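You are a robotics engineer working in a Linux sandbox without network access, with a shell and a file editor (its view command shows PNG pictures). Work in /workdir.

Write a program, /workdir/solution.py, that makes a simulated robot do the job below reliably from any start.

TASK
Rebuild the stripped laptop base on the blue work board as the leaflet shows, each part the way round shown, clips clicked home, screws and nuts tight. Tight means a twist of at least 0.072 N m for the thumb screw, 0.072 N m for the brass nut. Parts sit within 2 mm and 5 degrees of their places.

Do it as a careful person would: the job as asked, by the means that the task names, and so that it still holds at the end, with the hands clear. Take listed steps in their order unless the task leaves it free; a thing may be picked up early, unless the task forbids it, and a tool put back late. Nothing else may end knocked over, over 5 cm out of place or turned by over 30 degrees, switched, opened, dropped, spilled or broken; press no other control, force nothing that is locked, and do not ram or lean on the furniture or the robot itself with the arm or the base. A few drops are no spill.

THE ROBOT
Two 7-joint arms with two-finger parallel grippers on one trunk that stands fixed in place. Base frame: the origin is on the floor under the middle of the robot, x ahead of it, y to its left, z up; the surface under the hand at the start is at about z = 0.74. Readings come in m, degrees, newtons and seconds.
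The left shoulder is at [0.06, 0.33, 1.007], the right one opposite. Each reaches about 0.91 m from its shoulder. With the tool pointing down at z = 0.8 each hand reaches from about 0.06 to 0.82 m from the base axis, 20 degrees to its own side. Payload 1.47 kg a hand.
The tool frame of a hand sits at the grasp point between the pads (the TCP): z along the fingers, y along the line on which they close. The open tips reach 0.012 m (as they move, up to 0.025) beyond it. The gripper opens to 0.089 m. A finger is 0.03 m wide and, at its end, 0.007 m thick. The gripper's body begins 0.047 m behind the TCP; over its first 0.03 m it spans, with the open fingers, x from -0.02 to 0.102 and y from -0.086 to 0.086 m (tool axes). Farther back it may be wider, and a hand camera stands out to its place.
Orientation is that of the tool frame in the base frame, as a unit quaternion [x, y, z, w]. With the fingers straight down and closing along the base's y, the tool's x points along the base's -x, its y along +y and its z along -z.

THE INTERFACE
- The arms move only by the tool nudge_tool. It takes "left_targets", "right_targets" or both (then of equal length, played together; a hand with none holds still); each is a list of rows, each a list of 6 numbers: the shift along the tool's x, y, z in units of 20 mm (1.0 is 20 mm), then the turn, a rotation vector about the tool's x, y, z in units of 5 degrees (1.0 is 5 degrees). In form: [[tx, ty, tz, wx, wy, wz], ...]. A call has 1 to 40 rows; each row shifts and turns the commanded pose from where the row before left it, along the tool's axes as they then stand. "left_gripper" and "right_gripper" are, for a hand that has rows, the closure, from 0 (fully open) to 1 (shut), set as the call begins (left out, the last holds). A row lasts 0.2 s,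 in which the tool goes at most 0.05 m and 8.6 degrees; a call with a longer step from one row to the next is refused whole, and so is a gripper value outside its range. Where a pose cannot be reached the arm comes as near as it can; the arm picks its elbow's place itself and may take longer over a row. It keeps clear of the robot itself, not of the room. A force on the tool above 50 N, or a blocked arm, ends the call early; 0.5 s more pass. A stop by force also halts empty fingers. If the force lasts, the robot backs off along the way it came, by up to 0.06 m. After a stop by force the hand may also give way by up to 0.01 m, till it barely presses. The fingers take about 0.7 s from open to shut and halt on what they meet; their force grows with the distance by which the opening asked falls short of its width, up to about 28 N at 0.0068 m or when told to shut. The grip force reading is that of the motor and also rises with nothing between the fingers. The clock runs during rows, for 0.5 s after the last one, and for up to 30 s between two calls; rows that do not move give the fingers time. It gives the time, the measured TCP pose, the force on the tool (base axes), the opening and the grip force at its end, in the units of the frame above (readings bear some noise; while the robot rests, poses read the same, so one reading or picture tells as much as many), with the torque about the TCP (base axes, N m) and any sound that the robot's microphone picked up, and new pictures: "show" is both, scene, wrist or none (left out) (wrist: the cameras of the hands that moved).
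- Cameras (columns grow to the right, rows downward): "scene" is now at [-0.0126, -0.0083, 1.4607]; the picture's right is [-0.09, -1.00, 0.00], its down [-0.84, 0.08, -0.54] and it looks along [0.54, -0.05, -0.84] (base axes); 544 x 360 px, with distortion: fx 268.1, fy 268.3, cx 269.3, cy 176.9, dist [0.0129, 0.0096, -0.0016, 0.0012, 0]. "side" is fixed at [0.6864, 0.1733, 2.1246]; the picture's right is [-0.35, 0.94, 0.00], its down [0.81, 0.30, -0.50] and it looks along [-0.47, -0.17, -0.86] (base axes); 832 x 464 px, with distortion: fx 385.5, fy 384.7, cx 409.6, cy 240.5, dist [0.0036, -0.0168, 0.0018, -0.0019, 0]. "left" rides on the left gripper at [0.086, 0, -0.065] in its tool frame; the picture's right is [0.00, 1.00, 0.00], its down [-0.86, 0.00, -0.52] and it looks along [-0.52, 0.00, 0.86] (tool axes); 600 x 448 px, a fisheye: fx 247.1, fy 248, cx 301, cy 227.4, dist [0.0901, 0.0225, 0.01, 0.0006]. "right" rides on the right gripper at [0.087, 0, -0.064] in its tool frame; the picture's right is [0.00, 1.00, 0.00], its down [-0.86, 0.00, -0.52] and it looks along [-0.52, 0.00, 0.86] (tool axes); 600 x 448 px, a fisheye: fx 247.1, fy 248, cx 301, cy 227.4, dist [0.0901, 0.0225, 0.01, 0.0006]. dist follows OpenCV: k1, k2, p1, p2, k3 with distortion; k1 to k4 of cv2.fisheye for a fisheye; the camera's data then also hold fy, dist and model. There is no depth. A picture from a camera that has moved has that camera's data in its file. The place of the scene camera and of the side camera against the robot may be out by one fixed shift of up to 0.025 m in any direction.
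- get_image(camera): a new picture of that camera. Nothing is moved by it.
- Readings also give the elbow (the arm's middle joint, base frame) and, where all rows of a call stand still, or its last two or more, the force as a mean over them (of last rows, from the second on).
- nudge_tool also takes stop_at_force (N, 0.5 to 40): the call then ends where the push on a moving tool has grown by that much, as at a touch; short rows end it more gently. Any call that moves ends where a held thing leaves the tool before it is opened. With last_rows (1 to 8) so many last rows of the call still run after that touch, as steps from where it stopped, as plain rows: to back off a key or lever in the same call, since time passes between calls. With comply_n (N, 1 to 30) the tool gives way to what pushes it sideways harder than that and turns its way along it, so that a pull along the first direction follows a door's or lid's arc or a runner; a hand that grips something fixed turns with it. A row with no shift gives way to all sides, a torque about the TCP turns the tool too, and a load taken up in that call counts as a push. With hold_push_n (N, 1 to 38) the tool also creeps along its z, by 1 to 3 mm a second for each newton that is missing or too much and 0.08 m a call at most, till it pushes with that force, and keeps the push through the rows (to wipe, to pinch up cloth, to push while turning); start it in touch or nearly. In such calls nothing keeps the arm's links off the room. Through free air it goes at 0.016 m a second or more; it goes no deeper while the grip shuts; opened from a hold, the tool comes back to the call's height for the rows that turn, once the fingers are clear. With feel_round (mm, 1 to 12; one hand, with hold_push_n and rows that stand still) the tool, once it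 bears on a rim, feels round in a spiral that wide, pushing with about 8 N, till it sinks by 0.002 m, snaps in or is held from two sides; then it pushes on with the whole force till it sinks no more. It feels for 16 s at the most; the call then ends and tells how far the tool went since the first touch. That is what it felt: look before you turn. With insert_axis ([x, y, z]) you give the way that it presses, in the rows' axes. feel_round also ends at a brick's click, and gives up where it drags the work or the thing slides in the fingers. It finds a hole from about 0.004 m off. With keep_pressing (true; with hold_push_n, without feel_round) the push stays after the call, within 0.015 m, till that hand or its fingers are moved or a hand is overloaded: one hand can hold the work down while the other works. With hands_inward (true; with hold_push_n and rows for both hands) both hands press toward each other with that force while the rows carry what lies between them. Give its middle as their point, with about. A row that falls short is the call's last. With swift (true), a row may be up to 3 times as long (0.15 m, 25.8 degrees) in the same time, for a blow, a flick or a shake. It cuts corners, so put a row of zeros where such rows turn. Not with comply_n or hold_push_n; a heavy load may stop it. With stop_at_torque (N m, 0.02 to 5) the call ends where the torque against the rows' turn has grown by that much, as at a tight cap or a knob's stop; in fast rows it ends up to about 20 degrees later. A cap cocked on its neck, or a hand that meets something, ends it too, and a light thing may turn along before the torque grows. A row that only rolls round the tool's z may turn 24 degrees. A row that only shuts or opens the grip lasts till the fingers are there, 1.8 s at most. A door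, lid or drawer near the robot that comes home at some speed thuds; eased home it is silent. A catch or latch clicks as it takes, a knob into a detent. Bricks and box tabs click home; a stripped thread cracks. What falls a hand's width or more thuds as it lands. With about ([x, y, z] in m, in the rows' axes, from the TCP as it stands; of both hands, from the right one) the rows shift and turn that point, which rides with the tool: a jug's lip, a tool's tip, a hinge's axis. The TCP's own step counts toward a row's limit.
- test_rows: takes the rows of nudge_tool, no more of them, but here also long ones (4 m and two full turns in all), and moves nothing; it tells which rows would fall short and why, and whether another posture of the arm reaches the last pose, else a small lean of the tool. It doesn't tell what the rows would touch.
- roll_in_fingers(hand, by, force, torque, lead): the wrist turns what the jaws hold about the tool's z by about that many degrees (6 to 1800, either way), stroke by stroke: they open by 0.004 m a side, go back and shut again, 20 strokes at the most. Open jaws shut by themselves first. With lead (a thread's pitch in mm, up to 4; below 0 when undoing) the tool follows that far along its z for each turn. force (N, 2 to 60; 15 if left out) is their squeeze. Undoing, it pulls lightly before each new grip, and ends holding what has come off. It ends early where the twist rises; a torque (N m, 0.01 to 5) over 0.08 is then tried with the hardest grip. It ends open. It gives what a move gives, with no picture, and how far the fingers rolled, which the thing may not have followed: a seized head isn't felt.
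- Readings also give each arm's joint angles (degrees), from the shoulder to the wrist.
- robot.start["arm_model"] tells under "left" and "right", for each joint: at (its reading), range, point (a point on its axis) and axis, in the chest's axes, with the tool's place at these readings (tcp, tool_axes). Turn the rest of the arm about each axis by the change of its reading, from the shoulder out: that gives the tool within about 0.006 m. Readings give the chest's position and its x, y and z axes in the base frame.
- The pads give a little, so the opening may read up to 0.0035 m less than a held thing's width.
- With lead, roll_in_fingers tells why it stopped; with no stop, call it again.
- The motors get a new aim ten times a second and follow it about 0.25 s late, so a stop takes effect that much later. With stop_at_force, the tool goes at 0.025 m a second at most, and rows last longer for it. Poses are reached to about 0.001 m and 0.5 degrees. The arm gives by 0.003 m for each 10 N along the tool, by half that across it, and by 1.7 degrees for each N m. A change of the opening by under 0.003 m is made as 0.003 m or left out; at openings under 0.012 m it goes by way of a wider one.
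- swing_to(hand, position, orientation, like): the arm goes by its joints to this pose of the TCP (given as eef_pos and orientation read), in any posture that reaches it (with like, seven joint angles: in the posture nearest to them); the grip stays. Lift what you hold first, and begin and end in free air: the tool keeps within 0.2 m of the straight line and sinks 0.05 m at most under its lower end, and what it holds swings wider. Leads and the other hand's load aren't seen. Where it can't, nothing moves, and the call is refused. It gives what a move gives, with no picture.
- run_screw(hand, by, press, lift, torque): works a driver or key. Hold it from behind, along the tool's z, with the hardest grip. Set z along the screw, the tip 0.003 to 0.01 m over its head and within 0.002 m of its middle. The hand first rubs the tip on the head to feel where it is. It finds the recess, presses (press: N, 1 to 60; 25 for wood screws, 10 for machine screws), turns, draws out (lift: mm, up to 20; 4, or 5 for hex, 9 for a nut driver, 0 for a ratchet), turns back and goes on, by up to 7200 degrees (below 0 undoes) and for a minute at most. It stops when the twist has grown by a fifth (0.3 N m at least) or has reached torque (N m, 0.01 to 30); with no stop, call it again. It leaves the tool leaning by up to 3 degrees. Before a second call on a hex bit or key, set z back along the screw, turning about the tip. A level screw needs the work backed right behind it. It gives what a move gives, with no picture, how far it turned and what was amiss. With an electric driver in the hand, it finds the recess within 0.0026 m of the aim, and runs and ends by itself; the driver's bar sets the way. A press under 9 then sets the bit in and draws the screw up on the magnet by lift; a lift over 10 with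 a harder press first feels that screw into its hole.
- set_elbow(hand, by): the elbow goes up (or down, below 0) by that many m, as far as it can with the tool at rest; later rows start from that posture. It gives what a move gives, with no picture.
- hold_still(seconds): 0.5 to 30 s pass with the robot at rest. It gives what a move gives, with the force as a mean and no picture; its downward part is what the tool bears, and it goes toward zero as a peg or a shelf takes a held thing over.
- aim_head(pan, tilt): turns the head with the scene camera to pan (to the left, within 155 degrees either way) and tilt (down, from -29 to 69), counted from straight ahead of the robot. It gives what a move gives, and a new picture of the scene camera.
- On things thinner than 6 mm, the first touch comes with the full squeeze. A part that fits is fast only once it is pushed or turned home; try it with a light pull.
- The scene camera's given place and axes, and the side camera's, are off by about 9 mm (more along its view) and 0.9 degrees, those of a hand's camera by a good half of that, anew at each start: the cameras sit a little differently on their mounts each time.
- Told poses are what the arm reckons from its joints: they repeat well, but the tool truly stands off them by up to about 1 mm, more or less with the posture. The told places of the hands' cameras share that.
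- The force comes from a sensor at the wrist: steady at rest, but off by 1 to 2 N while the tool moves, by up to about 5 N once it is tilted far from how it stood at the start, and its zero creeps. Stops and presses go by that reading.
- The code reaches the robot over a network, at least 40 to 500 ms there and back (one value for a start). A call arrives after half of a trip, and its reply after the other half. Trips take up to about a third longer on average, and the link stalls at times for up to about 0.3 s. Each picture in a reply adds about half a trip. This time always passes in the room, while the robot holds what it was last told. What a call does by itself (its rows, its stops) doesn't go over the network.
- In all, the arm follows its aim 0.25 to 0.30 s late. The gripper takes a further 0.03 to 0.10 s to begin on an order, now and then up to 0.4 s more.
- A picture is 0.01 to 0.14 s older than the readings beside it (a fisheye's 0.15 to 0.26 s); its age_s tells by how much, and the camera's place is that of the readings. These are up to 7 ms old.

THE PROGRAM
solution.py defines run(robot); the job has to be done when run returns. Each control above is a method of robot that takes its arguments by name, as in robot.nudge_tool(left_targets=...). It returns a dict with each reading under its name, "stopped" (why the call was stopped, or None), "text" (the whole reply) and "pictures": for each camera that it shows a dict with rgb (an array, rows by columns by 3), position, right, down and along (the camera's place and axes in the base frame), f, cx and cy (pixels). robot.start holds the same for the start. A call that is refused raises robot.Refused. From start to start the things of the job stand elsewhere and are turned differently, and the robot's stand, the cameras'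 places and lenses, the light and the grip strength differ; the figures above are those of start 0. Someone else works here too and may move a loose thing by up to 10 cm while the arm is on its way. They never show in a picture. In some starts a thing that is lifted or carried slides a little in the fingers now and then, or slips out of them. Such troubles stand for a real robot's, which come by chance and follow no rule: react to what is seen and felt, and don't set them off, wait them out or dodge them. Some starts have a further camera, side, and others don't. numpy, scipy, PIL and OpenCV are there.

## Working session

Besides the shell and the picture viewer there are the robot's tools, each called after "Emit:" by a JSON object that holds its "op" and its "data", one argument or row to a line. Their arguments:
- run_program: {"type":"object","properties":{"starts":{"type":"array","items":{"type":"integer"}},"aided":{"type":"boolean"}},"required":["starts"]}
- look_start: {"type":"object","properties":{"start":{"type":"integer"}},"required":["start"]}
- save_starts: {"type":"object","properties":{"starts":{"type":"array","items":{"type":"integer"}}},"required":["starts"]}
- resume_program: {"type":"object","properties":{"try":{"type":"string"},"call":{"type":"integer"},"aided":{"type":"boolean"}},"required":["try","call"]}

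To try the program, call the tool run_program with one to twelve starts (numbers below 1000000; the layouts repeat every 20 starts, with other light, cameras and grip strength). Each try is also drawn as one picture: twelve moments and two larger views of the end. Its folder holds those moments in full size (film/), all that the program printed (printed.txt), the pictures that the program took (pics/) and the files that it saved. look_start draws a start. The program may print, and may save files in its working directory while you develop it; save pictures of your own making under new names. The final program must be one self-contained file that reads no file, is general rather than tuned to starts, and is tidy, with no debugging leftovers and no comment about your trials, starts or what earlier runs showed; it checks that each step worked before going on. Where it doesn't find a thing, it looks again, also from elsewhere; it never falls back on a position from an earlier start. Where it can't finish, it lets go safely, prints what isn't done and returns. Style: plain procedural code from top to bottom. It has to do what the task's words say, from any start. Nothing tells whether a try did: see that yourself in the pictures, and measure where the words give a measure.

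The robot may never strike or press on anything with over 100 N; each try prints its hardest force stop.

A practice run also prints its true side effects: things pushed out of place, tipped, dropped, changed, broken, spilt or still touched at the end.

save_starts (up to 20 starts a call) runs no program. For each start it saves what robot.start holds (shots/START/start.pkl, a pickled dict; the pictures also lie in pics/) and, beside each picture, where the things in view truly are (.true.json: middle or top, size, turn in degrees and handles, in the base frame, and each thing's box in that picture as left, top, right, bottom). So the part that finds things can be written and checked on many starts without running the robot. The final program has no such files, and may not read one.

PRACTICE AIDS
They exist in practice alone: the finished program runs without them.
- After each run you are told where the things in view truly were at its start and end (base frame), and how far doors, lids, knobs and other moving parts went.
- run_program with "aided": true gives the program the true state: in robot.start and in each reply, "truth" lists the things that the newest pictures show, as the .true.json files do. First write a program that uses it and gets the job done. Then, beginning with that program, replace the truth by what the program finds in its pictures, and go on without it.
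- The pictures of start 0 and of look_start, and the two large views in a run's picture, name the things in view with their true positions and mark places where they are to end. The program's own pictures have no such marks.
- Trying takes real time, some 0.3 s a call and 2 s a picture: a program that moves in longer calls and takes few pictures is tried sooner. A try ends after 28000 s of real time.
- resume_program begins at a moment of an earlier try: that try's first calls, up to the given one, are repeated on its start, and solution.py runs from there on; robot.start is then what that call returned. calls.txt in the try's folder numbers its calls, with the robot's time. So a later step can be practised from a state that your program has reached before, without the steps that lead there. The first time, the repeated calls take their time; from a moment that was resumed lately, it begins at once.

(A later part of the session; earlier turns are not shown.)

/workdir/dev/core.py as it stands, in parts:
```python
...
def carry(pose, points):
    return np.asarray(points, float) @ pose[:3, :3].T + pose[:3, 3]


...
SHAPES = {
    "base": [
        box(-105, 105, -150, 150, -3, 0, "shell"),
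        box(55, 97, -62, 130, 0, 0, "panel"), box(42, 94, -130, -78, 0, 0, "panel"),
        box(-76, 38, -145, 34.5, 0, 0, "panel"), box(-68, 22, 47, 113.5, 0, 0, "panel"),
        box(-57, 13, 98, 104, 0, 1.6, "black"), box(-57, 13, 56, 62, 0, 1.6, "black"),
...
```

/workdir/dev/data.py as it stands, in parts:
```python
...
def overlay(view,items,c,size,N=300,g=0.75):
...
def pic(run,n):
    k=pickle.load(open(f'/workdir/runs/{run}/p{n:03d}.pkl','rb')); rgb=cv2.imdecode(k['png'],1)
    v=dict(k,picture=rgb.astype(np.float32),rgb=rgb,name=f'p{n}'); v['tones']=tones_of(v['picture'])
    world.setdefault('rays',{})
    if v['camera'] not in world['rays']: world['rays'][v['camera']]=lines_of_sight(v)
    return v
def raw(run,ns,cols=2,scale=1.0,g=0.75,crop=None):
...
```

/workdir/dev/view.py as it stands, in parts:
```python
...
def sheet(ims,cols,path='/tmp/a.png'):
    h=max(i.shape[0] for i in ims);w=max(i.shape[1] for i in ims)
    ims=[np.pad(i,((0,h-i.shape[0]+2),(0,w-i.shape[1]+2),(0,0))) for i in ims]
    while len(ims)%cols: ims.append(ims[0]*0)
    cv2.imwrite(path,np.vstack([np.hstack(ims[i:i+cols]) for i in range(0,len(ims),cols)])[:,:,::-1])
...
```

View /tmp/a.png

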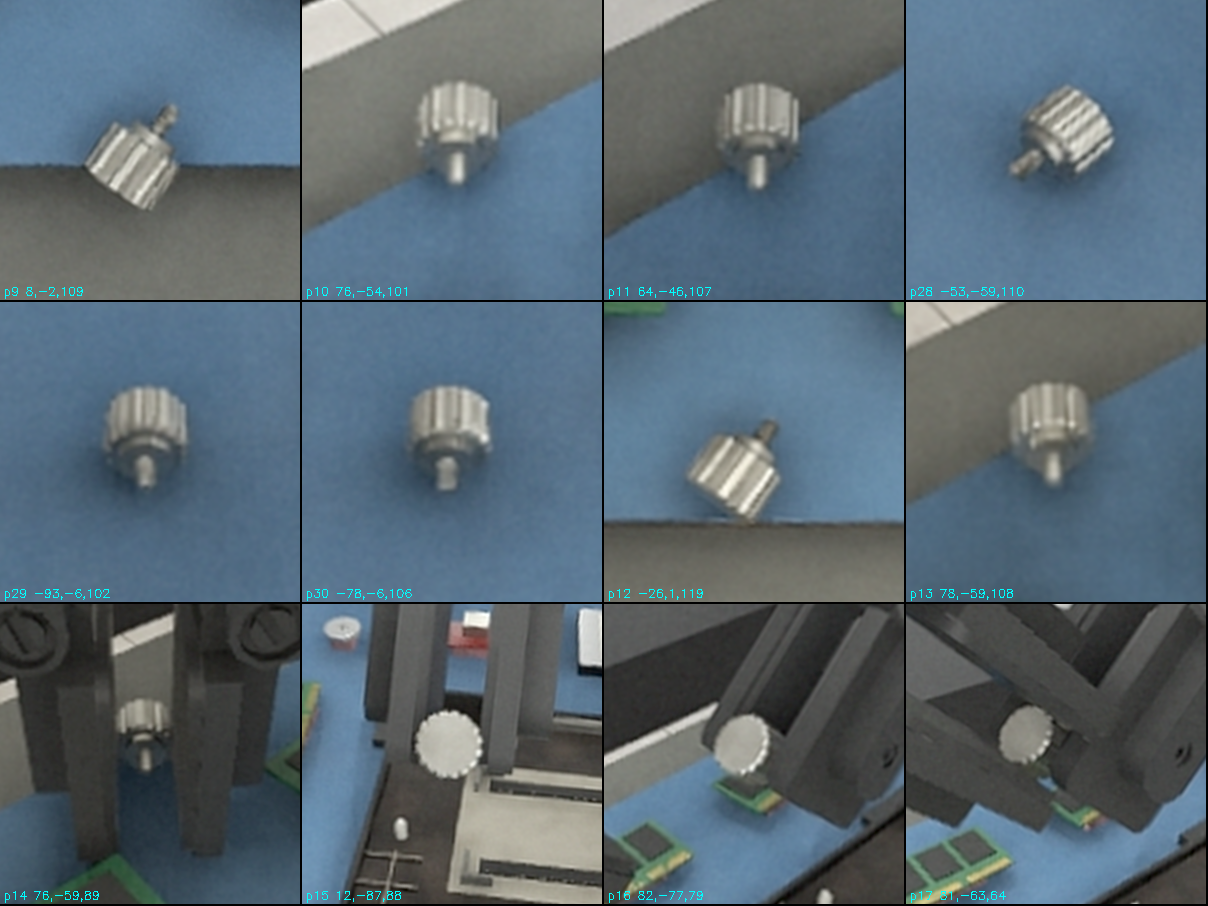

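```bash
cd /workdir/runs; cut -c1-200 011_start6/log.txt | grep -v -e "STATE" | sed -n '16,200p' | head -60; echo; cut -c1-200 011_start3/log.txt | grep -v -e "STATE" | sed -n '16,200p' | grep -v -e "in hand" | head -70
```

```text
  23 p008   35.4 CHECK mainboard [[-0.11  0.12 -0.1 ] r[-0.1  0.2 -0.1]] 0.50 TRUE [-18. -58.  15.] yaw -90.0 tilt 0
  23 p008   35.4 STEP 8 screw
  26 p009   43.1 examined screw 1 5.86 [[406.51 505.1  752.38] r[-112.4   20.1  119.7]] level 5.06 [[406.71 504.98 752.67] r[-116.2   21.1  116.3]] [5.3, 5.4, 5.5]
  26 p009   43.1 plan left pass on [[-21.77   0.34  15.5 ] r[ 0.7 90.  -0.7]] 20.67 72.61 0.75
  28 p010   45.8 examined screw 2 5.28 [[406.5  504.98 753.98] r[-108.8   20.4  123.1]] level 4.88 [[407.3  504.82 755.35] r[-116.9   21.2  117.2]] [4.9, 5.2, 5.2]
  28 p010   45.8 plan left pass on [[-21.77   0.56  15.5 ] r[ 1.2 90.  -1.2]] 20.66 32.83 0.55
  30 p010   49.6 down 0.34 [ 0.04  0.83 -0.34] 20.00 [-0.1  0.   0.1]
  31 p010   50.7 shut [[-0.1  -0.48  0.56] r[-0.3  0.1 -0.1]] 12.00 [0.3 0.  0.1] 23.7
  32 p011   50.7 in hand [-0.24 -0.16  0.33] [ 0.    0.12 -0.01] 0.46
  35 p011   60.6 laid [1.54 0.02 0.87] [-0.3  0.5  1.3]
  39 p012   65.6 examined screw 1 5.21 [[ 331.1  -171.07  753.17] r[-88.5  53.6  89.5]] level 5.07 [[ 331.   -171.1   753.08] r[-88.2  54.7  88.2]] [4.9, 5.0, 5.2]
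  39 p012   65.6 plan left offer [[-21.33   0.68 -16.2 ] r[ 1.4 90.  -1.4]] 11.90 0.02 0.60
  41 p013   68.4 examined screw 2 5.13 [[ 328.53 -165.89  749.8 ] r[ 3.9  3.  -0.6]] level 5.07 [[ 329.11 -166.77  750.32] r[ 0.   0.  -0.7]] [4.9, 5.1, 5.1]
  41 p013   68.4 plan left put [[ 0.    0.   30.41] r[127.3 127.3   0. ]] 20.60 0.01 0.61
  43 p014   71.3 examined screw 3 5.47 [[ 329.05 -166.48  759.79] r[   0.8 -173.3  -16.8]] level 4.86 [[ 328.38 -165.38  759.86] r[ -1.1 180.    0. ]] [5.2, 5.4, 5.5]
  43 p014   71.3 plan left tip [[ 14.37   0.   -17.61] r[ 0. -0. -0.]] 20.67 1.15 0.79
  44 p014   76.0    !! nudge_tool left hand out of reach, approached as far as the arm can: row 13 (row 13: the arm would meet the other arm; short by 0.001 m and 6.0 degrees)
  45 p015   76.0 examined screw 4 5.23 [[ 331.36 -170.5   754.14] r[-83.9  49.3  95.7]] level 4.91 [[ 331.09 -170.17  754.29] r[-90.7  53.   91.4]] [5.1, 5.1, 5.2]
  45 p015   76.0 plan left pass on [[ 0.   21.77  5.5 ] r[ 69.3  69.3 -69.3]] 20.67 25.95 0.66
  47 p016   81.7 examined screw 5 5.33 [[ 328.87 -166.19  759.29] r[   1.2 -173.7  -17.7]] level 4.60 [[ 328.24 -165.    759.35] r[ -1.8 180.   -0. ]] [5.2, 5.2, 5.3]
  47 p016   81.7 plan left tip [[-14.37   0.   -17.61] r[  -0.    0. -180.]] 17.67 2.39 0.72
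  48 p016   87.6    !! nudge_tool left hand out of reach, approached as far as the arm can: row 15 (row 15: the arm would meet the other arm; short by 0.012 m and 0.0 degrees)
  58 p021  101.0 found screw [[ 325.01 -166.23  756.99] r[ 11.4  85.9 -12.6]] 3.55
  60 p022  103.6 examined screw 1 4.87 [[ 328.39 -165.89  761.62] r[  0.4 179.9   0.3]] level 5.01 [[ 328.43 -165.84  761.57] r[  0.1 180.    0. ]] [4.8, 4.8, 4.9]
  60 p022  103.6 plan right tip [[-14.37  -0.   -17.61] r[   0.   -0. -180.]] 20.67 0.05 0.65
  62 p023  106.0 examined screw 2 4.18 [[ 328.7  -166.04  759.54] r[ -1.4 176.   -1. ]] level 4.06 [[ 328.63 -166.22  759.88] r[ -0.7 180.   -0. ]] [3.8, 4.1, 4.2]
  62 p023  106.0 plan right tip [[-14.37   0.   -17.61] r[ -0.  -0. 180.]] 20.67 0.00 0.44
  64 p023  110.0 down -0.19 [0.14 0.08 0.19] 20.00 [ 0.4 -0.1  0.3]
  65 p023  111.3 shut [[-0.16 -0.18 -0.09] r[ 0.  -0.  -0.1]] 8.80 [ 0.4 -0.1  0.2] 17.9
  66 p024  111.3 in hand [ 0.88 -0.53  0.62] [-0.18 -0.19 -0.01] 0.30
  68 p024  119.2    !! nudge_tool right hand out of reach, approached as far as the arm can: row 19 (row 19: the arm would meet the robot's body; short by 0.001 m and 8.0 degrees)
  69 p024  121.7    !! nudge_tool right hand out of reach, approached as far as the arm can: row 6 (row 6: the arm would meet the robot's body; short by 0.004 m and 1.0 degrees)
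  69 p024  121.7 laid [ 0.16  1.24 43.73] [ 0.9 -0.7  0.7]
  71 p024  123.6    !! nudge_tool right hand out of reach, approached as far as the arm can: row 1 (row 1: the arm would meet the robot's body; short by 0.006 m and 0.0 degrees)
  72 p024  124.5    !! nudge_tool right hand out of reach, approached as far as the arm can: row 1 (row 1: the arm would meet the robot's body; short by 0.014 m and 0.0 degrees)
  74 p025  133.0 examined screw 1 6.23 [[ 323.01 -167.53  758.74] r[  0.5 179.9  -0.7]] level 5.83 [[ 323.22 -167.44  758.61] r[  0.9 180.    0. ]] [4.2, 6.2, 6.2]
  74 p025  133.0 plan left tip [[ -0.   -14.37 -17.61] r[ -0.   0. -90.]] 20.67 0.03 0.72
  76 p026  135.7 examined screw 2 3.54 [[ 322.89 -167.56  758.63] r[ -0.2 178.9  -0.6]] level 3.39 [[ 323.52 -167.23  757.11] r[  0.9 180.    0. ]] [2.7, 3.5, 3.5]
  76 p026  135.7 moved? 0.03
  76 p026  135.7 examined screw 1 0.60 [[ 301.55 -154.31  754.55] r[-23.6  87.7  23.6]] level 0.59 [[ 301.48 -154.28  754.55] r[-23.6  87.7  23.6]] [0.5, 0.6, 0.6]
  77 p026  138.0    !! nudge_tool stops so far: 1, the hardest at 62 N | stopped in row 3 (left hand): the force on the tool passed its limit at 62 N (the readings are from after the stop) (hand on th
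  78 p026  138.9    !! nudge_tool right hand out of reach, approached as far as the arm can: row 1 (row 1: the arm would meet the robot's body; short by 0.026 m and 0.0 degrees) | stops so far: 2, the

  23 p008   29.7 CHECK mainboard [[0.67 0.4  1.02] r[ 0.  -0.1 -0.2]] 0.50 TRUE [-18. -58.  15.] yaw -90.0 tilt 0
  23 p008   29.7 STEP 8 screw
  26 p009   37.4 examined screw 1 5.81 [[440.78 471.75 752.51] r[ 104.2   37.6 -104.4]] level 5.55 [[440.71 471.86 752.55] r[ 103.4   38.7 -103.5]] [5.3, 5.5, 5.8]
  26 p009   37.4 plan left offer [[-21.77   0.12 -10.2 ] r[ 0.3 90.  -0.3]] 20.67 37.44 0.69
  28 p010   39.9 examined screw 2 5.02 [[440.66 471.98 753.56] r[ 101.4   36.6 -103.3]] level 4.97 [[440.75 472.15 753.92] r[ 102.9   37.6 -101.7]] [4.9, 4.9, 5.0]
  28 p010   39.9 plan left offer [[-21.77   0.34 -10.2 ] r[ 0.7 90.  -0.7]] 20.67 37.10 0.52
  30 p010   43.4 down 5.50 [ 0.58  0.2  -5.5 ] 20.30 [ 0.1 -0.2 -0.4]
  33 p011   46.8 examined screw 1 5.54 [[440.56 472.44 753.02] r[ 101.9   40.8 -101.3]] level 5.40 [[440.61 472.36 752.96] r[ 102.2   40.  -102.1]] [5.2, 5.5, 5.5]
  33 p011   46.8 plan left offer [[-21.77   0.56 -10.2 ] r[ 1.2 90.  -1.2]] 17.66 39.97 0.67
  35 p012   49.2 examined screw 2 5.15 [[436.38 468.83 748.85] r[ 1.4  1.6 -0.4]] level 4.96 [[437.23 469.28 749.74] r[-0.   0.  -0.5]] [4.9, 5.0, 5.2]
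  35 p012   49.2 plan left put [[ 0.    0.   30.41] r[127.3 127.3   0. ]] 20.60 0.01 0.64
  37 p013   51.2 examined screw 3 5.06 [[436.42 468.63 748.53] r[0.1 1.5 0.3]] level 4.92 [[437.37 469.34 749.68] r[-0.   0.   0.4]] [4.8, 4.9, 5.1]
  37 p013   51.2 plan left put [[ 0.    0.   30.41] r[127.3 127.3   0. ]] 20.60 0.02 0.63
  39 p013   55.0 down 1.11 [-0.42  0.48 -1.11] 20.30 [-0.9 -0.5  2.8]
  40 p013   56.0 shut [[-1.57 -0.73  4.11] r[ 0.3 -0.1 -0.1]] 0.00 [-1.1 -0.6  7.3] 22.2
  44 p014   61.2 examined screw 1 5.33 [[439.82 473.74 754.84] r[100.9  42.9 -99.5]] level 5.26 [[439.9  473.61 754.74] r[ 101.1   41.5 -101. ]] [4.7, 4.9, 5.3]
  44 p014   61.2 plan left offer [[ -0.    21.77 -10.2 ] r[ 69.3  69.3 -69.3]] 20.67 34.76 0.63
  46 p015   64.0 examined screw 2 4.88 [[439.63 473.54 753.83] r[ 84.2 -35.  -35.5]] level 4.83 [[439.78 473.6  754.11] r[ 84.8 -35.6 -35.6]] [4.8, 4.8, 4.8]
  46 p015   64.0 plan left offer [[  0.22  21.77 -10.2 ] r[ 69.7  69.  -69.7]] 20.67 34.92 0.49
  48 p015   67.5 down 5.42 [ 0.85  0.46 -5.42] 20.30 [0. 0. 0.]
  51 p016   70.9 examined screw 1 5.25 [[439.56 473.6  753.59] r[ 103.    39.  -103.3]] level 4.98 [[439.53 473.65 753.61] r[ 102.7   39.6 -102.8]] [4.3, 4.7, 5.3]
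  51 p016   70.9 plan left offer [[  0.44  21.77 -10.2 ] r[ 70.1  68.7 -70.1]] 17.66 41.96 0.53
  53 p017   73.3 examined screw 2 4.83 [[439.38 473.46 753.61] r[  98.9   38.4 -105. ]] level 4.59 [[439.65 473.64 754.23] r[ 102.4   39.8 -102.4]] [4.7, 4.8, 4.8]
  53 p017   73.3 plan left offer [[  0.65  21.77 -10.2 ] r[ 70.5  68.5 -70.5]] 17.66 41.04 0.52
  55 p017   76.9 down 5.19 [-0.31 -0.64 -5.19] 17.60 [-0.1  0.1  0.4]
  58 p018   80.3 examined screw 1 5.17 [[439.61 473.32 753.03] r[ 98.9  44.2 -98.6]] level 5.04 [[439.88 473.12 752.9 ] r[ 100.4   42.2 -100.3]] [4.5, 4.9, 5.2]
  58 p018   80.3 plan left offer [[  0.87  21.76 -10.2 ] r[ 71.   68.2 -71. ]] 15.16 42.69 0.64
  60 p019   82.7 examined screw 2 5.00 [[439.32 473.08 753.09] r[ 78.2 -35.  -34.6]] level 4.64 [[439.79 473.46 754.1 ] r[ 83.8 -37.1 -33.1]] [4.8, 4.8, 4.9]
  60 p019   82.7 plan left offer [[  1.13  21.75 -10.2 ] r[ 71.5  67.9 -71.5]] 20.65 42.57 0.52
  62 p019   86.4 down 5.83 [-0.24  0.37 -5.83] 21.20 [0.1 0.2 0.4]
  63 p019   88.0 STEP 9 screw
  65 p020   90.0 examined screw 1 5.52 [[439.55 473.04 752.81] r[ 78.4 -34.5 -33.7]] level 5.33 [[439.98 473.34 753.36] r[ 83.9 -36.9 -32.5]] [4.3, 5.3, 5.4]
  65 p020   90.0 plan left offer [[  1.34  21.74 -10.2 ] r[ 71.9  67.6 -71.9]] 15.14 42.71 0.68
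  67 p021   92.4 examined screw 2 4.95 [[439.58 473.42 753.68] r[  98.8   38.7 -106. ]] level 4.82 [[439.87 473.69 754.46] r[ 102.5   40.5 -102.9]] [4.8, 4.9, 4.9]
  67 p021   92.4 plan left offer [[  1.56  21.73 -10.2 ] r[ 72.3  67.3 -72.3]] 15.14 45.25 0.47
  69 p021   95.9 down 0.55 [ 0.42 -0.46 -0.55] 14.80 [-0.1  1.7  1. ]
  70 p021   96.9 shut [[-0.08  0.23  0.35] r[0.1 0.1 0.2]] 12.10 [-0.2 -0.3 -0.1] 21.0
  75 p023  105.3 offered [ 0.29 -1.97  2.1 ] 0.89 [[-70.6    0.19 -32.  ] r[-0.2 -0.   0.4]]
  77 p024  106.8 offered [-0.46  0.2  -0.67] 0.58 [[  0.27   0.39 -24.66] r[0.1 0.1 0. ]]
  79 p024  109.7 down -0.73 [-0.07 -0.33  0.73] 19.30 [-0.1 -0.3  0.2]
  80 p024  110.6 shut [[ 0.07  0.13 -0.66] r[ 0.5 -0.1 -0. ]] 12.10 [ 0.  -1.3  0.1] 18.5
  90 p028  126.2 slip [ 0.1   0.11 -0.29] [ 0.04 -0.2  -0.  ] 12.10
  90 p028  126.2 host mainboard [-0.11 -1.39 -0.29] [ 0.03  0.29 -0.11] 0.52
  91 p028  127.3 hover [[ 0.65 -0.25  6.75] r[-0.1  0.2  0.2]]
  92 p028  129.4 touch [[ 0.24 -0.35  0.64] r[ 0.1 -0.3  0.2]] [ 0.1 -0.1  0.6] [ 0.01  0.02 -0.01]
  94 p029  146.7    !! nudge_tool the right tool went since the first touch: [0.0008, -0.0003, 0.0]
  94 p029  146.7 felt [[-0.85 -0.71  0.64] r[ 0.1 -0.  -1.3]] [-1.7 -1.5  6.3]
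  96 p030  148.8 turned [[-0.14  0.23  0.75] r[   0.5    0.4 -105. ]] [-1.8 -0.8  3.8] [-0.04  0.05  0.01]
  97 p030  150.8 turned [[-0.12 -0.27  0.74] r[ -0.2  -0.4 150. ]] [-2.3 -1.7  5.6] [-0.02  0.08  0.02]
  98 p030  151.9 eased [[-0.12 -0.27  0.84] r[ -0.2  -0.4 150. ]] [0.3 0.2 0.6]
 100 p031  153.0 opened [[-0.17 -0.18  0.94] r[ -0.2  -0.4 150. ]] [ 0.1 -0.4  0.7]
 104 p032  159.1 TOP 1.06 TRUE [ 28. -66.  14.] yaw 17.0 tilt 0
 107 p032  162.2 grip depth 3.56 -0.64
 108 p032  211.0    !! roll_in_fingers fingers rolled: 720.0 | strokes: 5
 108 p032  211.0 rolled [ 0.45 -0.58 -2.64] 18.70 [ 0.4 -0.2  0.2]
 112 p033  217.2 TOP 0.06 TRUE [ 28. -66.  13.] yaw 17.0 tilt 0
 115 p033  220.3 grip depth 2.56 -0.14
 116 p033  268.6    !! roll_in_fingers fingers rolled: 720.0 | strokes: 5
 116 p033  268.6 rolled [-0.25  0.22 -2.54] 18.40 [ 0.4 -0.2  0.4]
 120 p034  274.9 TOP -1.14 TRUE [ 28. -66.  12.] yaw 17.0 tilt 0
 123 p034  277.8 grip depth 1.36 0.26
 124 p034  280.2    !! roll_in_fingers fingers rolled: 0.0 | strokes: 0 | stopped: the jaws are shut, and hold nothing
 124 p034  280.2 rolled [ 0.15 -0.28 -1.24] 0.00 [ 0.7 -0.7  1.3]
 128 p035  286.7 TOP -1.14 TRUE [ 28. -66.  12.] yaw 16.0 tilt 0
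```

```bash
cd /workdir/runs; cut -c1-200 011_start10/log.txt | grep -v -e "STATE" -e examined | sed -n '14,200p' | head -64; cd ../dev; python -c "
from data import *
raw('011_start13',[41,43,44,46,51,58],3,0.85,crop=(70,0,530,400))"
```

```text
  23 p008   33.0 CHECK mainboard [[ 0.29 -0.38 -0.15] r[ 0.  -0.3 -0. ]] 0.58 TRUE [-18. -58.  15.] yaw -90.0 tilt 0
  23 p008   33.0 STEP 10 processor
  25 p009   37.3 plan right put [[ 0.    0.   25.03] r[127.3 127.3   0. ]] 44 0.21 0.86
  27 p010   39.6 plan right put [[ 0.    0.   25.03] r[127.3 127.3   0. ]] 44 0.12 0.80
  29 p010   43.2 down -0.76 [0.41 0.36 0.76] 44.10 [ 0.1 -0.1  0.2]
  30 p010   45.0 shut [[-0.51 -0.56 -0.26] r[0.  0.1 0. ]] 34.70 [ 0.  -0.2  0.4] 16.1
  31 p011   45.0 in hand [-0.17  0.26  0.26] [-0.37  1.06  0.59] 0.68
  36 p013   51.4 in hand [-0.6   0.22  0.48] [-0.09  1.34  0.13] 0.62
  36 p013   51.4 slip [-0.43 -0.05  0.22] [ 0.27  0.28 -0.46] 34.70
  36 p013   51.4 host mainboard [0.1  0.05 0.23] [-0.01  0.02  0.1 ] 0.59
  37 p013   52.7 hover [[-0.6  -0.04  4.33] r[ 0.1 -0.2 -0.2]]
  38 p013   53.4    !! nudge_tool stopped in row 2 (right hand): the held thing left the tool; the commanded pose is now the measured one
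  38 p013   53.4 touch [[0.43 0.05 4.73] r[0.1 0.  0.1]] [-0.4  0.1  3.3] [-0.09 -0.02 -0.01]
  40 p014   54.7 opened [[ 0.03 -0.05  4.73] r[0.1 0.  0.3]] [-0.1  0.   0.3]
  44 p016   58.5 host mainboard [-0.05  0.07  0.06] [-0.01  0.03  0.04] 0.60
  44 p016   58.5 CHECK processor [[5.27 0.04 1.58] r[ 2.7 -2.  -0.7]] 0.80 TRUE [ -3. -92.  14.] yaw -91.0 tilt 4
  44 p016   58.5 STEP 11 heat sink
  46 p017   62.8 plan right put [[ 66.   -47.    21.86] r[180.  -0.   0.]] 19.30 0.66 0.63
  48 p018   65.7 plan right put [[ 66.   -47.    21.86] r[180.  -0.   0.]] 19.30 0.60 0.69
  50 p018   69.8 down -0.60 [-0.04  0.24  0.6 ] 19.20 [ 0.2 -0.1  0.1]
  51 p018   70.9 shut [[ 0.05 -0.14 -0.4 ] r[-0.1  0.   0.3]] 10.50 [0.3 0.  0.1] 21.1
  52 p019   70.9 in hand [ 0.27  0.09 -1.63] [-0.18 -0.83 -0.15] 0.50
  57 p021   77.1 in hand [ 0.99 -0.27  1.29] [0.11 0.89 0.08] 0.51
  57 p021   77.1 slip [ 0.73 -0.36  2.92] [0.3  1.72 0.23] 10.50
  57 p021   77.1 host mainboard [-0.3   0.29 -0.16] [-0.08 -0.04 -0.45] 0.52
  58 p021   78.5 hover [[ 0.43  0.73 17.28] r[ 0.2  0.2 -0.2]]
  59 p021   81.0 touch [[0.38 0.76 9.06] r[ 0.3  0.5 -0.1]] [-0.5 -0.1  0.9] [-0.02  0.07 -0.02]
  61 p022   82.3 opened [[0.39 0.25 8.03] r[-0.1 -0.   0.1]] [ 0.  -0.1  0. ]
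  65 p024   86.4 host mainboard [ 0.29 -0.32 -0.16] [0.06 0.02 0.41] 0.57
  65 p024   86.4 CHECK heat sink [[-2.25  1.65  8.06] r[ 1.6  3.3 -1.2]] 0.51 TRUE [  33. -100.   19.] yaw -90.0 tilt 2
  65 p024   86.4 STEP 12 nut
  67 p025   89.2 plan right put [[ 0.    0.   29.43] r[ 90.  155.9   0. ]] 21.40 0.17 0.88
  69 p026   91.5 plan right put [[ 0.    0.   29.43] r[ 90.  155.9   0. ]] 21.40 0.15 0.75
  71 p026   95.0 down 0.42 [ 0.52 -0.08 -0.42] 21.70 [0.  0.  0.6]
  72 p026   96.1 shut [[-0.59  0.2   0.52] r[ 0.   0.1 -0. ]] 11.90 [0.1 0.1 0.1] 18.4
  73 p027   96.1 in hand [-0.48  0.08  0.55] [ 0.01 -1.02 -0.  ] 0.71
  78 p029  105.3 in hand [ 0.27 -0.01 -0.17] [ 0.01 -1.1  -0.  ] 0.61
  78 p029  105.3 slip [ 0.74 -0.08 -0.72] [ 0.   -0.08  0.  ] 11.90
  78 p029  105.3 host mainboard [0.42 0.28 0.24] [ 0.05  0.14 -0.06] 0.59
  79 p029  106.6 hover [[ 0.02 -0.22 11.02] r[-0.4 -0.2  0.1]]
  80 p029  108.0 touch [[ 0.66  0.01 10.72] r[-0.3 -0.1  0.1]] [ 0.1 -0.1  0.3] [0. 0. 0.]
  82 p030  116.0    !! nudge_tool the right tool went since the first touch: [-0.0028, 0.0008, -0.0059] | stopped in row 3 (right hand): it sank and bears again, or is held from two sides; the command
  82 p030  116.0 felt [[-1.04  1.8   4.72] r[-0.4  0.3  0.1]] [ 0.5 -0.1  1.1]
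  84 p031  118.4 turned [[0.45 1.41 4.42] r[  -0.2   -0.3 -105.2]] [ 1.4 -0.8  3.3] [0.   0.02 0.  ]
  85 p031  120.4 turned [[-0.55  0.04  4.33] r[  0.6   1.  149.8]] [ 0.3 -1.1  4. ] [-0.06  0.04  0.01]
  86 p031  121.7 eased [[-0.61  0.04  4.33] r[  0.4   1.1 149.8]] [ 2.5 -1.1  0.7]
  88 p032  123.0 opened [[-1.13  1.67  4.03] r[  0.3   1.  149.9]] [ 0.  -0.2  0. ]
  92 p033  129.4 TOP 4.12 TRUE [ -9. -63.  26.] yaw 130.0 tilt 0
  95 p033  133.1 grip depth 4 -0.20
  96 p033  182.0    !! roll_in_fingers fingers rolled: 720.0 | strokes: 6
  96 p033  182.0 rolled [-1.27  1.11 -1.08] 18.50 [-0.1  0.  -0.1]
 100 p034  188.3 TOP 3.12 TRUE [ -8. -63.  25.] yaw 136.0 tilt 0
 103 p034  192.4 grip depth 4 -0.30
 104 p034  242.9    !! roll_in_fingers fingers rolled: 720.0 | strokes: 6
 104 p034  242.9 rolled [-0.87  0.51 -1.88] 18.50 [0.  0.1 0. ]
 108 p035  249.3 TOP 2.22 TRUE [ -8. -64.  24.] yaw 142.0 tilt 0
 111 p035  253.0 grip depth 4 -0.50
 112 p035  286.9    !! roll_in_fingers fingers rolled: 283.0 | strokes: 5 | stopped: the twist at the wrist rose to the torque asked for
 112 p035  286.9 rolled [-0.17 -0.09 -2.08] 18.50 [0.1 0.3 0.1]
 116 p036  293.4 TOP 1.52 TRUE [ -8. -64.  23.] yaw 178.0 tilt 0
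 117 p036  295.1 STEP 13 nut
 119 p037  298.0 plan right put [[ 0.    0.   29.43] r[127.3 127.3   0. ]] 21.40 0.25 0.89
 121 p038  300.4 plan right put [[ 0.    0.   29.43] r[127.3 127.3   0. ]] 21.40 0.14 0.81
 123 p038  304.0 down -0.52 [ 0.27 -0.26  0.52] 21.30 [0.  0.  0.2]
```

View /tmp/a.png

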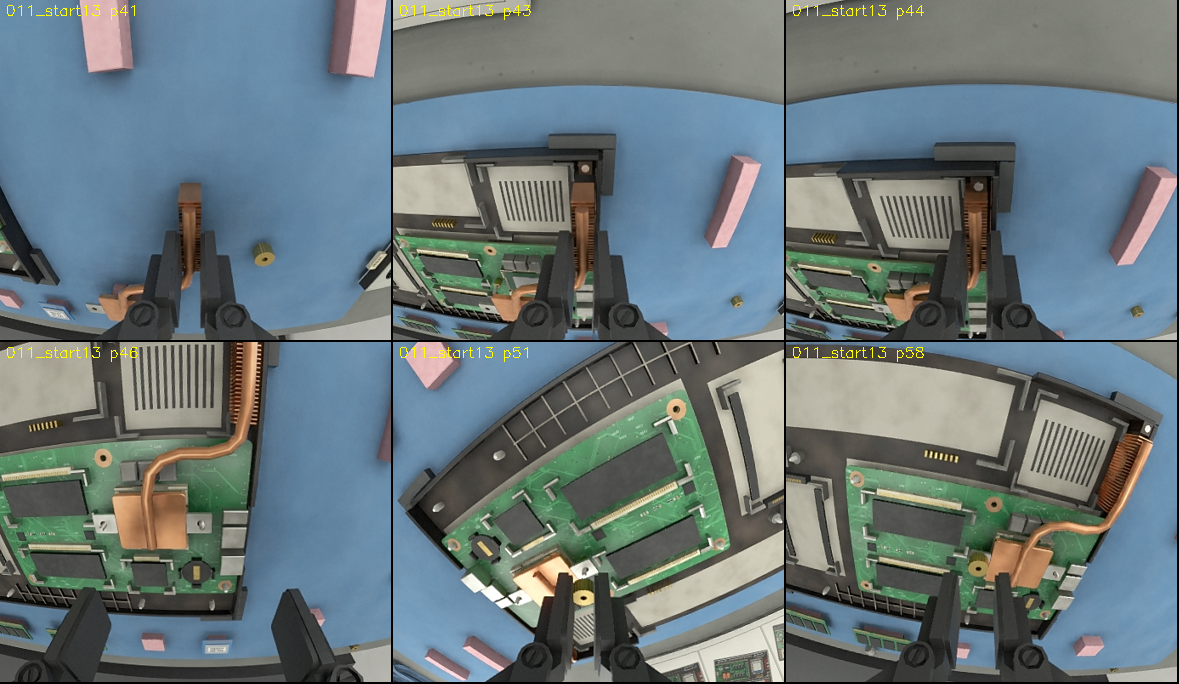

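```bash
cd /workdir/dev; cat > t.py <<'E'
from data import *
ims=[]
for run,ns in (('011_start10',(8,12,13,14,15,16)),('011_start13',(25,26,27,28,29,30))):
    for n in ns:
        v=pic(run,n); mb=[t for t in v['things'] if t['name']=='mainboard'][0]['pose']
        ims.append(overlay(v,[(SHAPES['mainboard'],mb)] if n in (16,30,8) else [],carry(mb,(14,-34,5)),85,400))
V.sheet(ims,4)
E
python t.py
```

```text
(no output)
```

View /tmp/a.png

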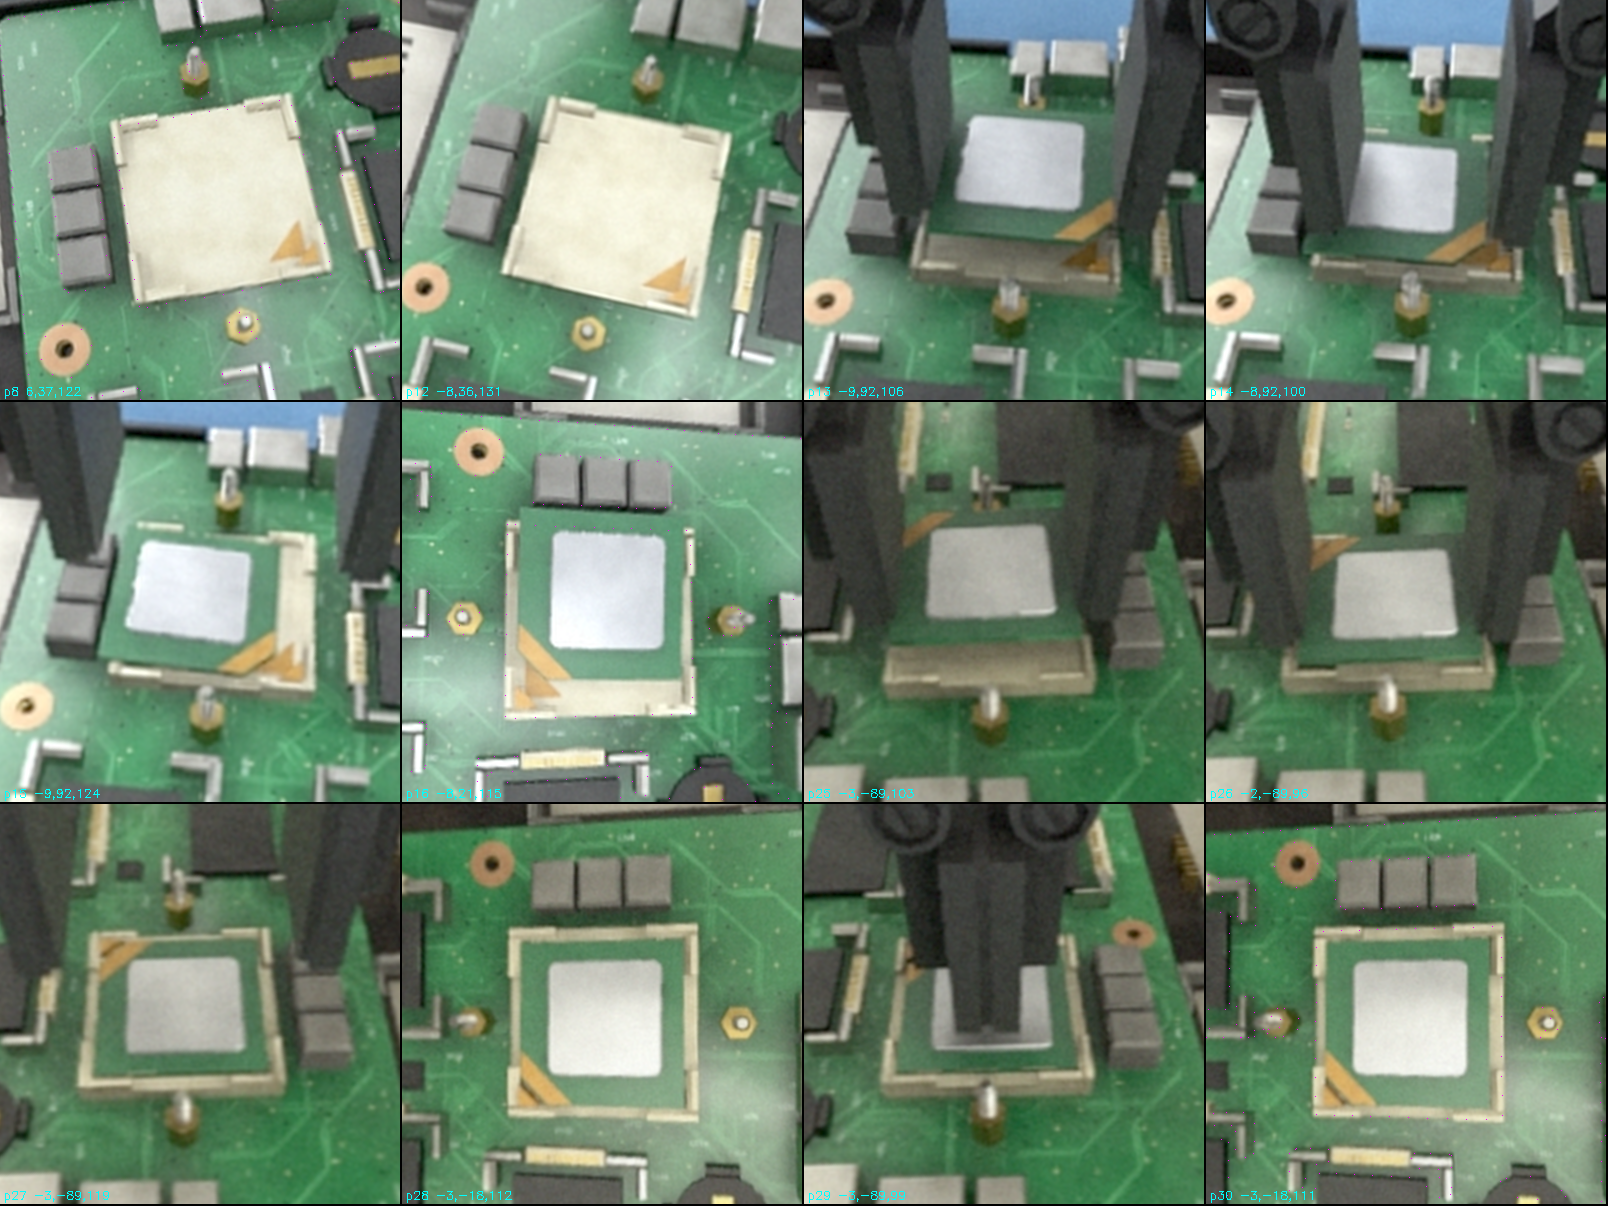

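```bash
cd /workdir/runs; cut -c1-210 011_start4/log.txt | grep -v -e "STATE" | head -60; echo; cut -c1-210 011_start2/log.txt | grep -v -e "STATE" -e "in hand" | awk '/STEP 2/{p=1} /STEP 0/{p=0} p' | head -30;  grep "found speaker" 011_start2/log.txt
```

```text
   0 p000    0.0 base [436.62  72.42 748.42] 4.86
  13 p005   25.9 calibrated left [ 86.44  -1.89 -66.79] [439.15  69.94 750.85] 0.72
  27 p010   54.8 calibrated right [ 81.15   1.29 -58.55] [440.2   69.96 750.66] 0.74
  48 p022   77.9 found mainboard [[ 508.31 -220.04  761.66] r[-0.   0.2  0.1]] 4.82
  48 p022   77.9 found battery [[540.7  359.46 746.74] r[0.3 1.2 0.1]] 3.75
  48 p022   77.9 found drive [[459.36 284.48 745.63] r[-2.6 -2.1 -0.4]] 5.26
  48 p022   77.9 found fan [[ 303.68 -346.44  746.73] r[ -1.    0.8 116.9]] 5.43
  48 p022   77.9 found heat sink [[ 291.68 -171.91  763.41] r[-0.6  0.4  7.8]] 5.27
  48 p022   77.9 found foam [[301.11 365.49 746.85] r[-0.8  0.2 -0.1]] 5.98
  48 p022   77.9 found memory [[284.19 188.06 755.32] r[0.4 0.7 0.2]] 4.77
  48 p022   77.9 found memory [[284.61  86.23 754.3 ] r[0.1 1.6 0.3]] 4.66
  48 p022   77.9 found port card [[373.93 274.61 756.6 ] r[0.8 0.6 0.1]] 5.12
  48 p022   77.9 found switch card [[367.19 414.79 755.54] r[  0.3   0.6 179.8]] 5.54
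  48 p022   77.9 found processor [[285.57  -2.   755.17] r[ 1.  -0.1 -0.1]] 5.66
  48 p022   77.9 found radio card [[285.54 -67.9  755.78] r[ 0.4 -0.  -0.3]] 4.21
  48 p022   77.9 found cell [[290.67 269.4  757.62] r[-12.9   0.8 -85.4]] 6.10
  48 p022   77.9 found speaker [[253.08 326.35 748.61] r[ -1.    0.2 -47.4]] 4.85
  48 p022   77.9 found sticker [[251.61 451.31 746.92] r[ 14.1   0.  179.3]] 4.71
  48 p022   77.9 found nut [[ 434.81 -359.57  747.72] r[ -1.5  -3.8 -76.8]] 5.64
  48 p022   77.9 found nut [[250.27 -69.73 747.19] r[   0.5    1.7 -107.2]] 5.20
  48 p022   77.9 found jack [[216.35 189.36 746.86] r[-68.8  68.  -69.7]] 4.82
  48 p022   77.9 found screw [[334.77 362.71 752.81] r[ 5.9 86.6 -5.9]] 3.88
  48 p022   77.9 found screw [[408.46 486.31 754.32] r[ 102.9   41.9 -100.3]] 2.99
  48 p022   77.9 found pad [[ 318.12 -153.98  744.7 ] r[0.8 2.4 0.6]] 4.16
  48 p022   77.9 STEP 6 jack
  52 p023  106.9 examined jack 1 3.39 [[229.4  189.36 746.34] r[-69.  -70.   69.5]] level 3.44 [[229.39 189.37 746.31] r[-68.9 -69.9  69.9]] [3.0, 3.2, 3.4]
  60 p027  122.5 examined jack 5 2.88 [[229.51 189.33 747.53] r[-68.8 -69.8  69.2]] level 2.88 [[229.51 189.31 747.53] r[-69.2 -69.4  69.4]] [2.2, 2.6, 2.9]
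  60 p027  122.5 plan left tip [[  0.   -19.66  20.2 ] r[-69.3 -69.3 -69.3]] 23.00 0.10 0.48
  62 p028  128.0 examined jack 6 2.65 [[229.48 189.35 747.45] r[-68.9 -69.6  69.4]] level 2.66 [[229.47 189.33 747.46] r[-69.2 -69.5  69.5]] [2.1, 2.5, 2.6]
  62 p028  128.0 plan left tip [[  0.   -19.66  20.2 ] r[-69.3 -69.3 -69.3]] 23.00 0.00 0.39
  64 p028  135.7 down -0.03 [0.27 0.06 0.03] 22.90 [ 0.2  0.1 -0.1]
  65 p028  137.0 shut [[-0.17 -0.16  0.07] r[-0.  -0.1 -0.1]] 14.00 [0.1 0.  0.2] 21.3
  66 p029  137.0 in hand [ 0.06 -0.    0.14] [-0.    0.05  0.  ] 0.24
  68 p029  144.2    !! nudge_tool the left forearm leant on something, up to 40 N | stops so far: 1 | stopped in row 25 (left hand): the arm was blocked (forearm on something outside); the commanded pose is now
  69 p029  145.2    !! nudge_tool the left forearm leant on something, up to 32 N | stops so far: 2 | stopped in row 3 (left hand): the arm was blocked (forearm on something outside); the commanded pose is now 
  69 p029  145.2 laid [ 3.22 -1.36 31.82] [-0.2  0.   0. ]
  70 p029  146.2    !! nudge_tool the left forearm leant on something, up to 25 N | stops so far: 2
  71 p029  147.9    !! nudge_tool the left forearm leant on something, up to 21 N | stops so far: 2
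  72 p029  148.9    !! nudge_tool stops so far: 2

  83 p032  150.4 STEP 2 speaker
  85 p033  154.6 examined speaker 1 2.37 [[633.17 424.3  759.15] r[ 88.9  90.2 -55.6]] level 1.05 [[633.67 425.54 755.86] r[ 70.4  68.6 -70.4]] [1.6, 2.1, 2.4]
  85 p033  154.6 plan left pass on [[-17.6  -0.   -3.5] r[-127.3   -0.  -127.3]] 57.00 25.06 0.44
  87 p034  157.6 examined speaker 2 2.53 [[632.04 423.59 754.82] r[109.7 111.6 -29.9]] level 1.47 [[632.2  419.43 753.98] r[-124.8 -129.7    0. ]] [1.4, 1.8, 2.5]
  87 p034  157.6 plan left tip [[-12.2  -0.  -12.6] r[  0.   0. 180.]] 57.00 0.01 0.53
  89 p035  162.1 examined speaker 3 2.40 [[631.86 424.35 753.5 ] r[106.  106.5 -35. ]] level 1.48 [[632.13 419.39 754.07] r[125.9 128.6  -0. ]] [1.6, 2.2, 2.2]
  89 p035  162.1 plan left tip [[-12.2   0.  -12.6] r[  -0.    0. -180.]] 57.00 0.00 0.43
  91 p035  166.3 down 10.09 [ -0.15  -0.17 -10.09] 56.70 [0.3 0.1 0. ]
  94 p036  170.4 examined speaker 1 2.12 [[632.1  424.73 750.37] r[ 83.7  87.5 -60.1]] level 1.65 [[632.51 425.22 747.38] r[ 69.5  69.1 -69.5]] [0.9, 1.0, 2.1]
  94 p036  170.4 plan left pass on [[-17.6  -0.   -3.5] r[-127.3   -0.  -127.3]] 57.00 58.35 0.51
  96 p037  173.2 examined speaker 2 1.48 [[632.61 424.98 748.21] r[ 86.1  86.2 -57. ]] level 1.21 [[632.85 425.54 745.64] r[ 69.4  69.2 -69.4]] [1.1, 1.1, 1.2]
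  96 p037  173.2 moved? 0.24
  96 p037  173.2 examined speaker 1 4.41 [[632.67 428.79 752.51] r[ 112.7 -114.    26.1]] level 3.02 [[632.64 428.48 754.42] r[-127.3  127.2    0. ]] [2.9, 3.4, 4.4]
  96 p037  173.2 plan left tip [[ 12.2  -0.  -12.6] r[-0. -0.  0.]] 57.00 0.06 0.58
  98 p038  177.6 examined speaker 2 2.64 [[632.63 424.72 752.5 ] r[ 105.8 -106.1   36.2]] level 1.99 [[632.91 420.09 752.36] r[-127.3  127.2    0. ]] [2.1, 2.1, 2.3]
  98 p038  177.6 plan left tip [[ 12.2  -0.  -12.6] r[-0. -0.  0.]] 54.00 3.72 0.44
 100 p038  181.8 down 10.09 [  0.59  -0.28 -10.09] 53.90 [0.5 0.1 0. ]
 103 p039  185.9 examined speaker 1 2.66 [[632.55 423.18 746.83] r[ 70.7  69.4 -68.5]] level 2.51 [[632.6  423.12 746.86] r[ 69.4  69.2 -69.4]] [0.8, 1.4, 2.5]
 103 p039  185.9 plan left pass on [[-17.6   0.   -3.5] r[127.3  -0.  127.3]] 57.00 27.71 0.58
 105 p040  188.5 examined speaker 2 1.57 [[634.03 409.68 756.75] r[-68.8 -68.5 -69.8]] level 1.54 [[634.05 409.58 756.98] r[-69.4 -69.2 -69.4]] [1.4, 1.6, 1.6]
 113 p044  196.7 found speaker [[632.54 423.54 746.89] r[ 65.8  67.  -71.3]] 1.76
 115 p045  201.0 examined speaker 1 2.49 [[632.36 422.98 747.31] r[ 72.2  69.6 -67.4]] level 2.17 [[632.5  423.01 747.02] r[ 69.6  69.1 -69.6]] [0.8, 1.3, 1.7]
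 115 p045  201.0 plan left pass on [[-17.6   0.   -3.5] r[127.3  -0.  127.3]] 54.00 29.11 0.51
 117 p046  203.6 examined speaker 2 1.85 [[632.54 423.07 748.15] r[ 73.5  72.9 -66.7]] level 1.65 [[632.59 423.02 747.67] r[ 69.4  69.2 -69.4]] [1.5, 1.6, 1.7]
 155 p066  244.0 found speaker [[633.55 424.42 747.05] r[ 74.   74.4 -65.9]] 2.39
 157 p067  252.4 examined speaker 1 2.79 [[632.16 423.43 747.41] r[ 73.6  76.7 -67.3]] level 2.02 [[632.02 422.95 746.54] r[ 69.5  69.1 -69.5]] [0.9, 1.5, 1.7]
 157 p067  252.4 plan left pass on [[-17.6  -0.   -3.5] r[-127.3   -0.  -127.3]] 57.00 59.94 0.62
 159 p068  255.0 examined speaker 2 1.68 [[630.43 411.01 752.33] r[-57.6 -58.1 -76. ]] level 1.35 [[630.63 410.17 754.14] r[-69.2 -69.3 -69.2]] [1.3, 1.4, 1.7]
 195 p088  292.9 found speaker [[633.01 424.05 748.78] r[ 80.   79.4 -62. ]] 2.75
  48 p022   76.6 found speaker [[411.87 364.85 746.98] r[   0.5   -0.1 -112.5]] 4.61
  48 p022   76.6 found speaker [[629.75 424.04 756.  ] r[ 66.8  69.3 -71.2]] 2.18
 113 p044  196.7 found speaker [[632.54 423.54 746.89] r[ 65.8  67.  -71.3]] 1.76
 155 p066  244.0 found speaker [[633.55 424.42 747.05] r[ 74.   74.4 -65.9]] 2.39
 195 p088  292.9 found speaker [[633.01 424.05 748.78] r[ 80.   79.4 -62. ]] 2.75
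```

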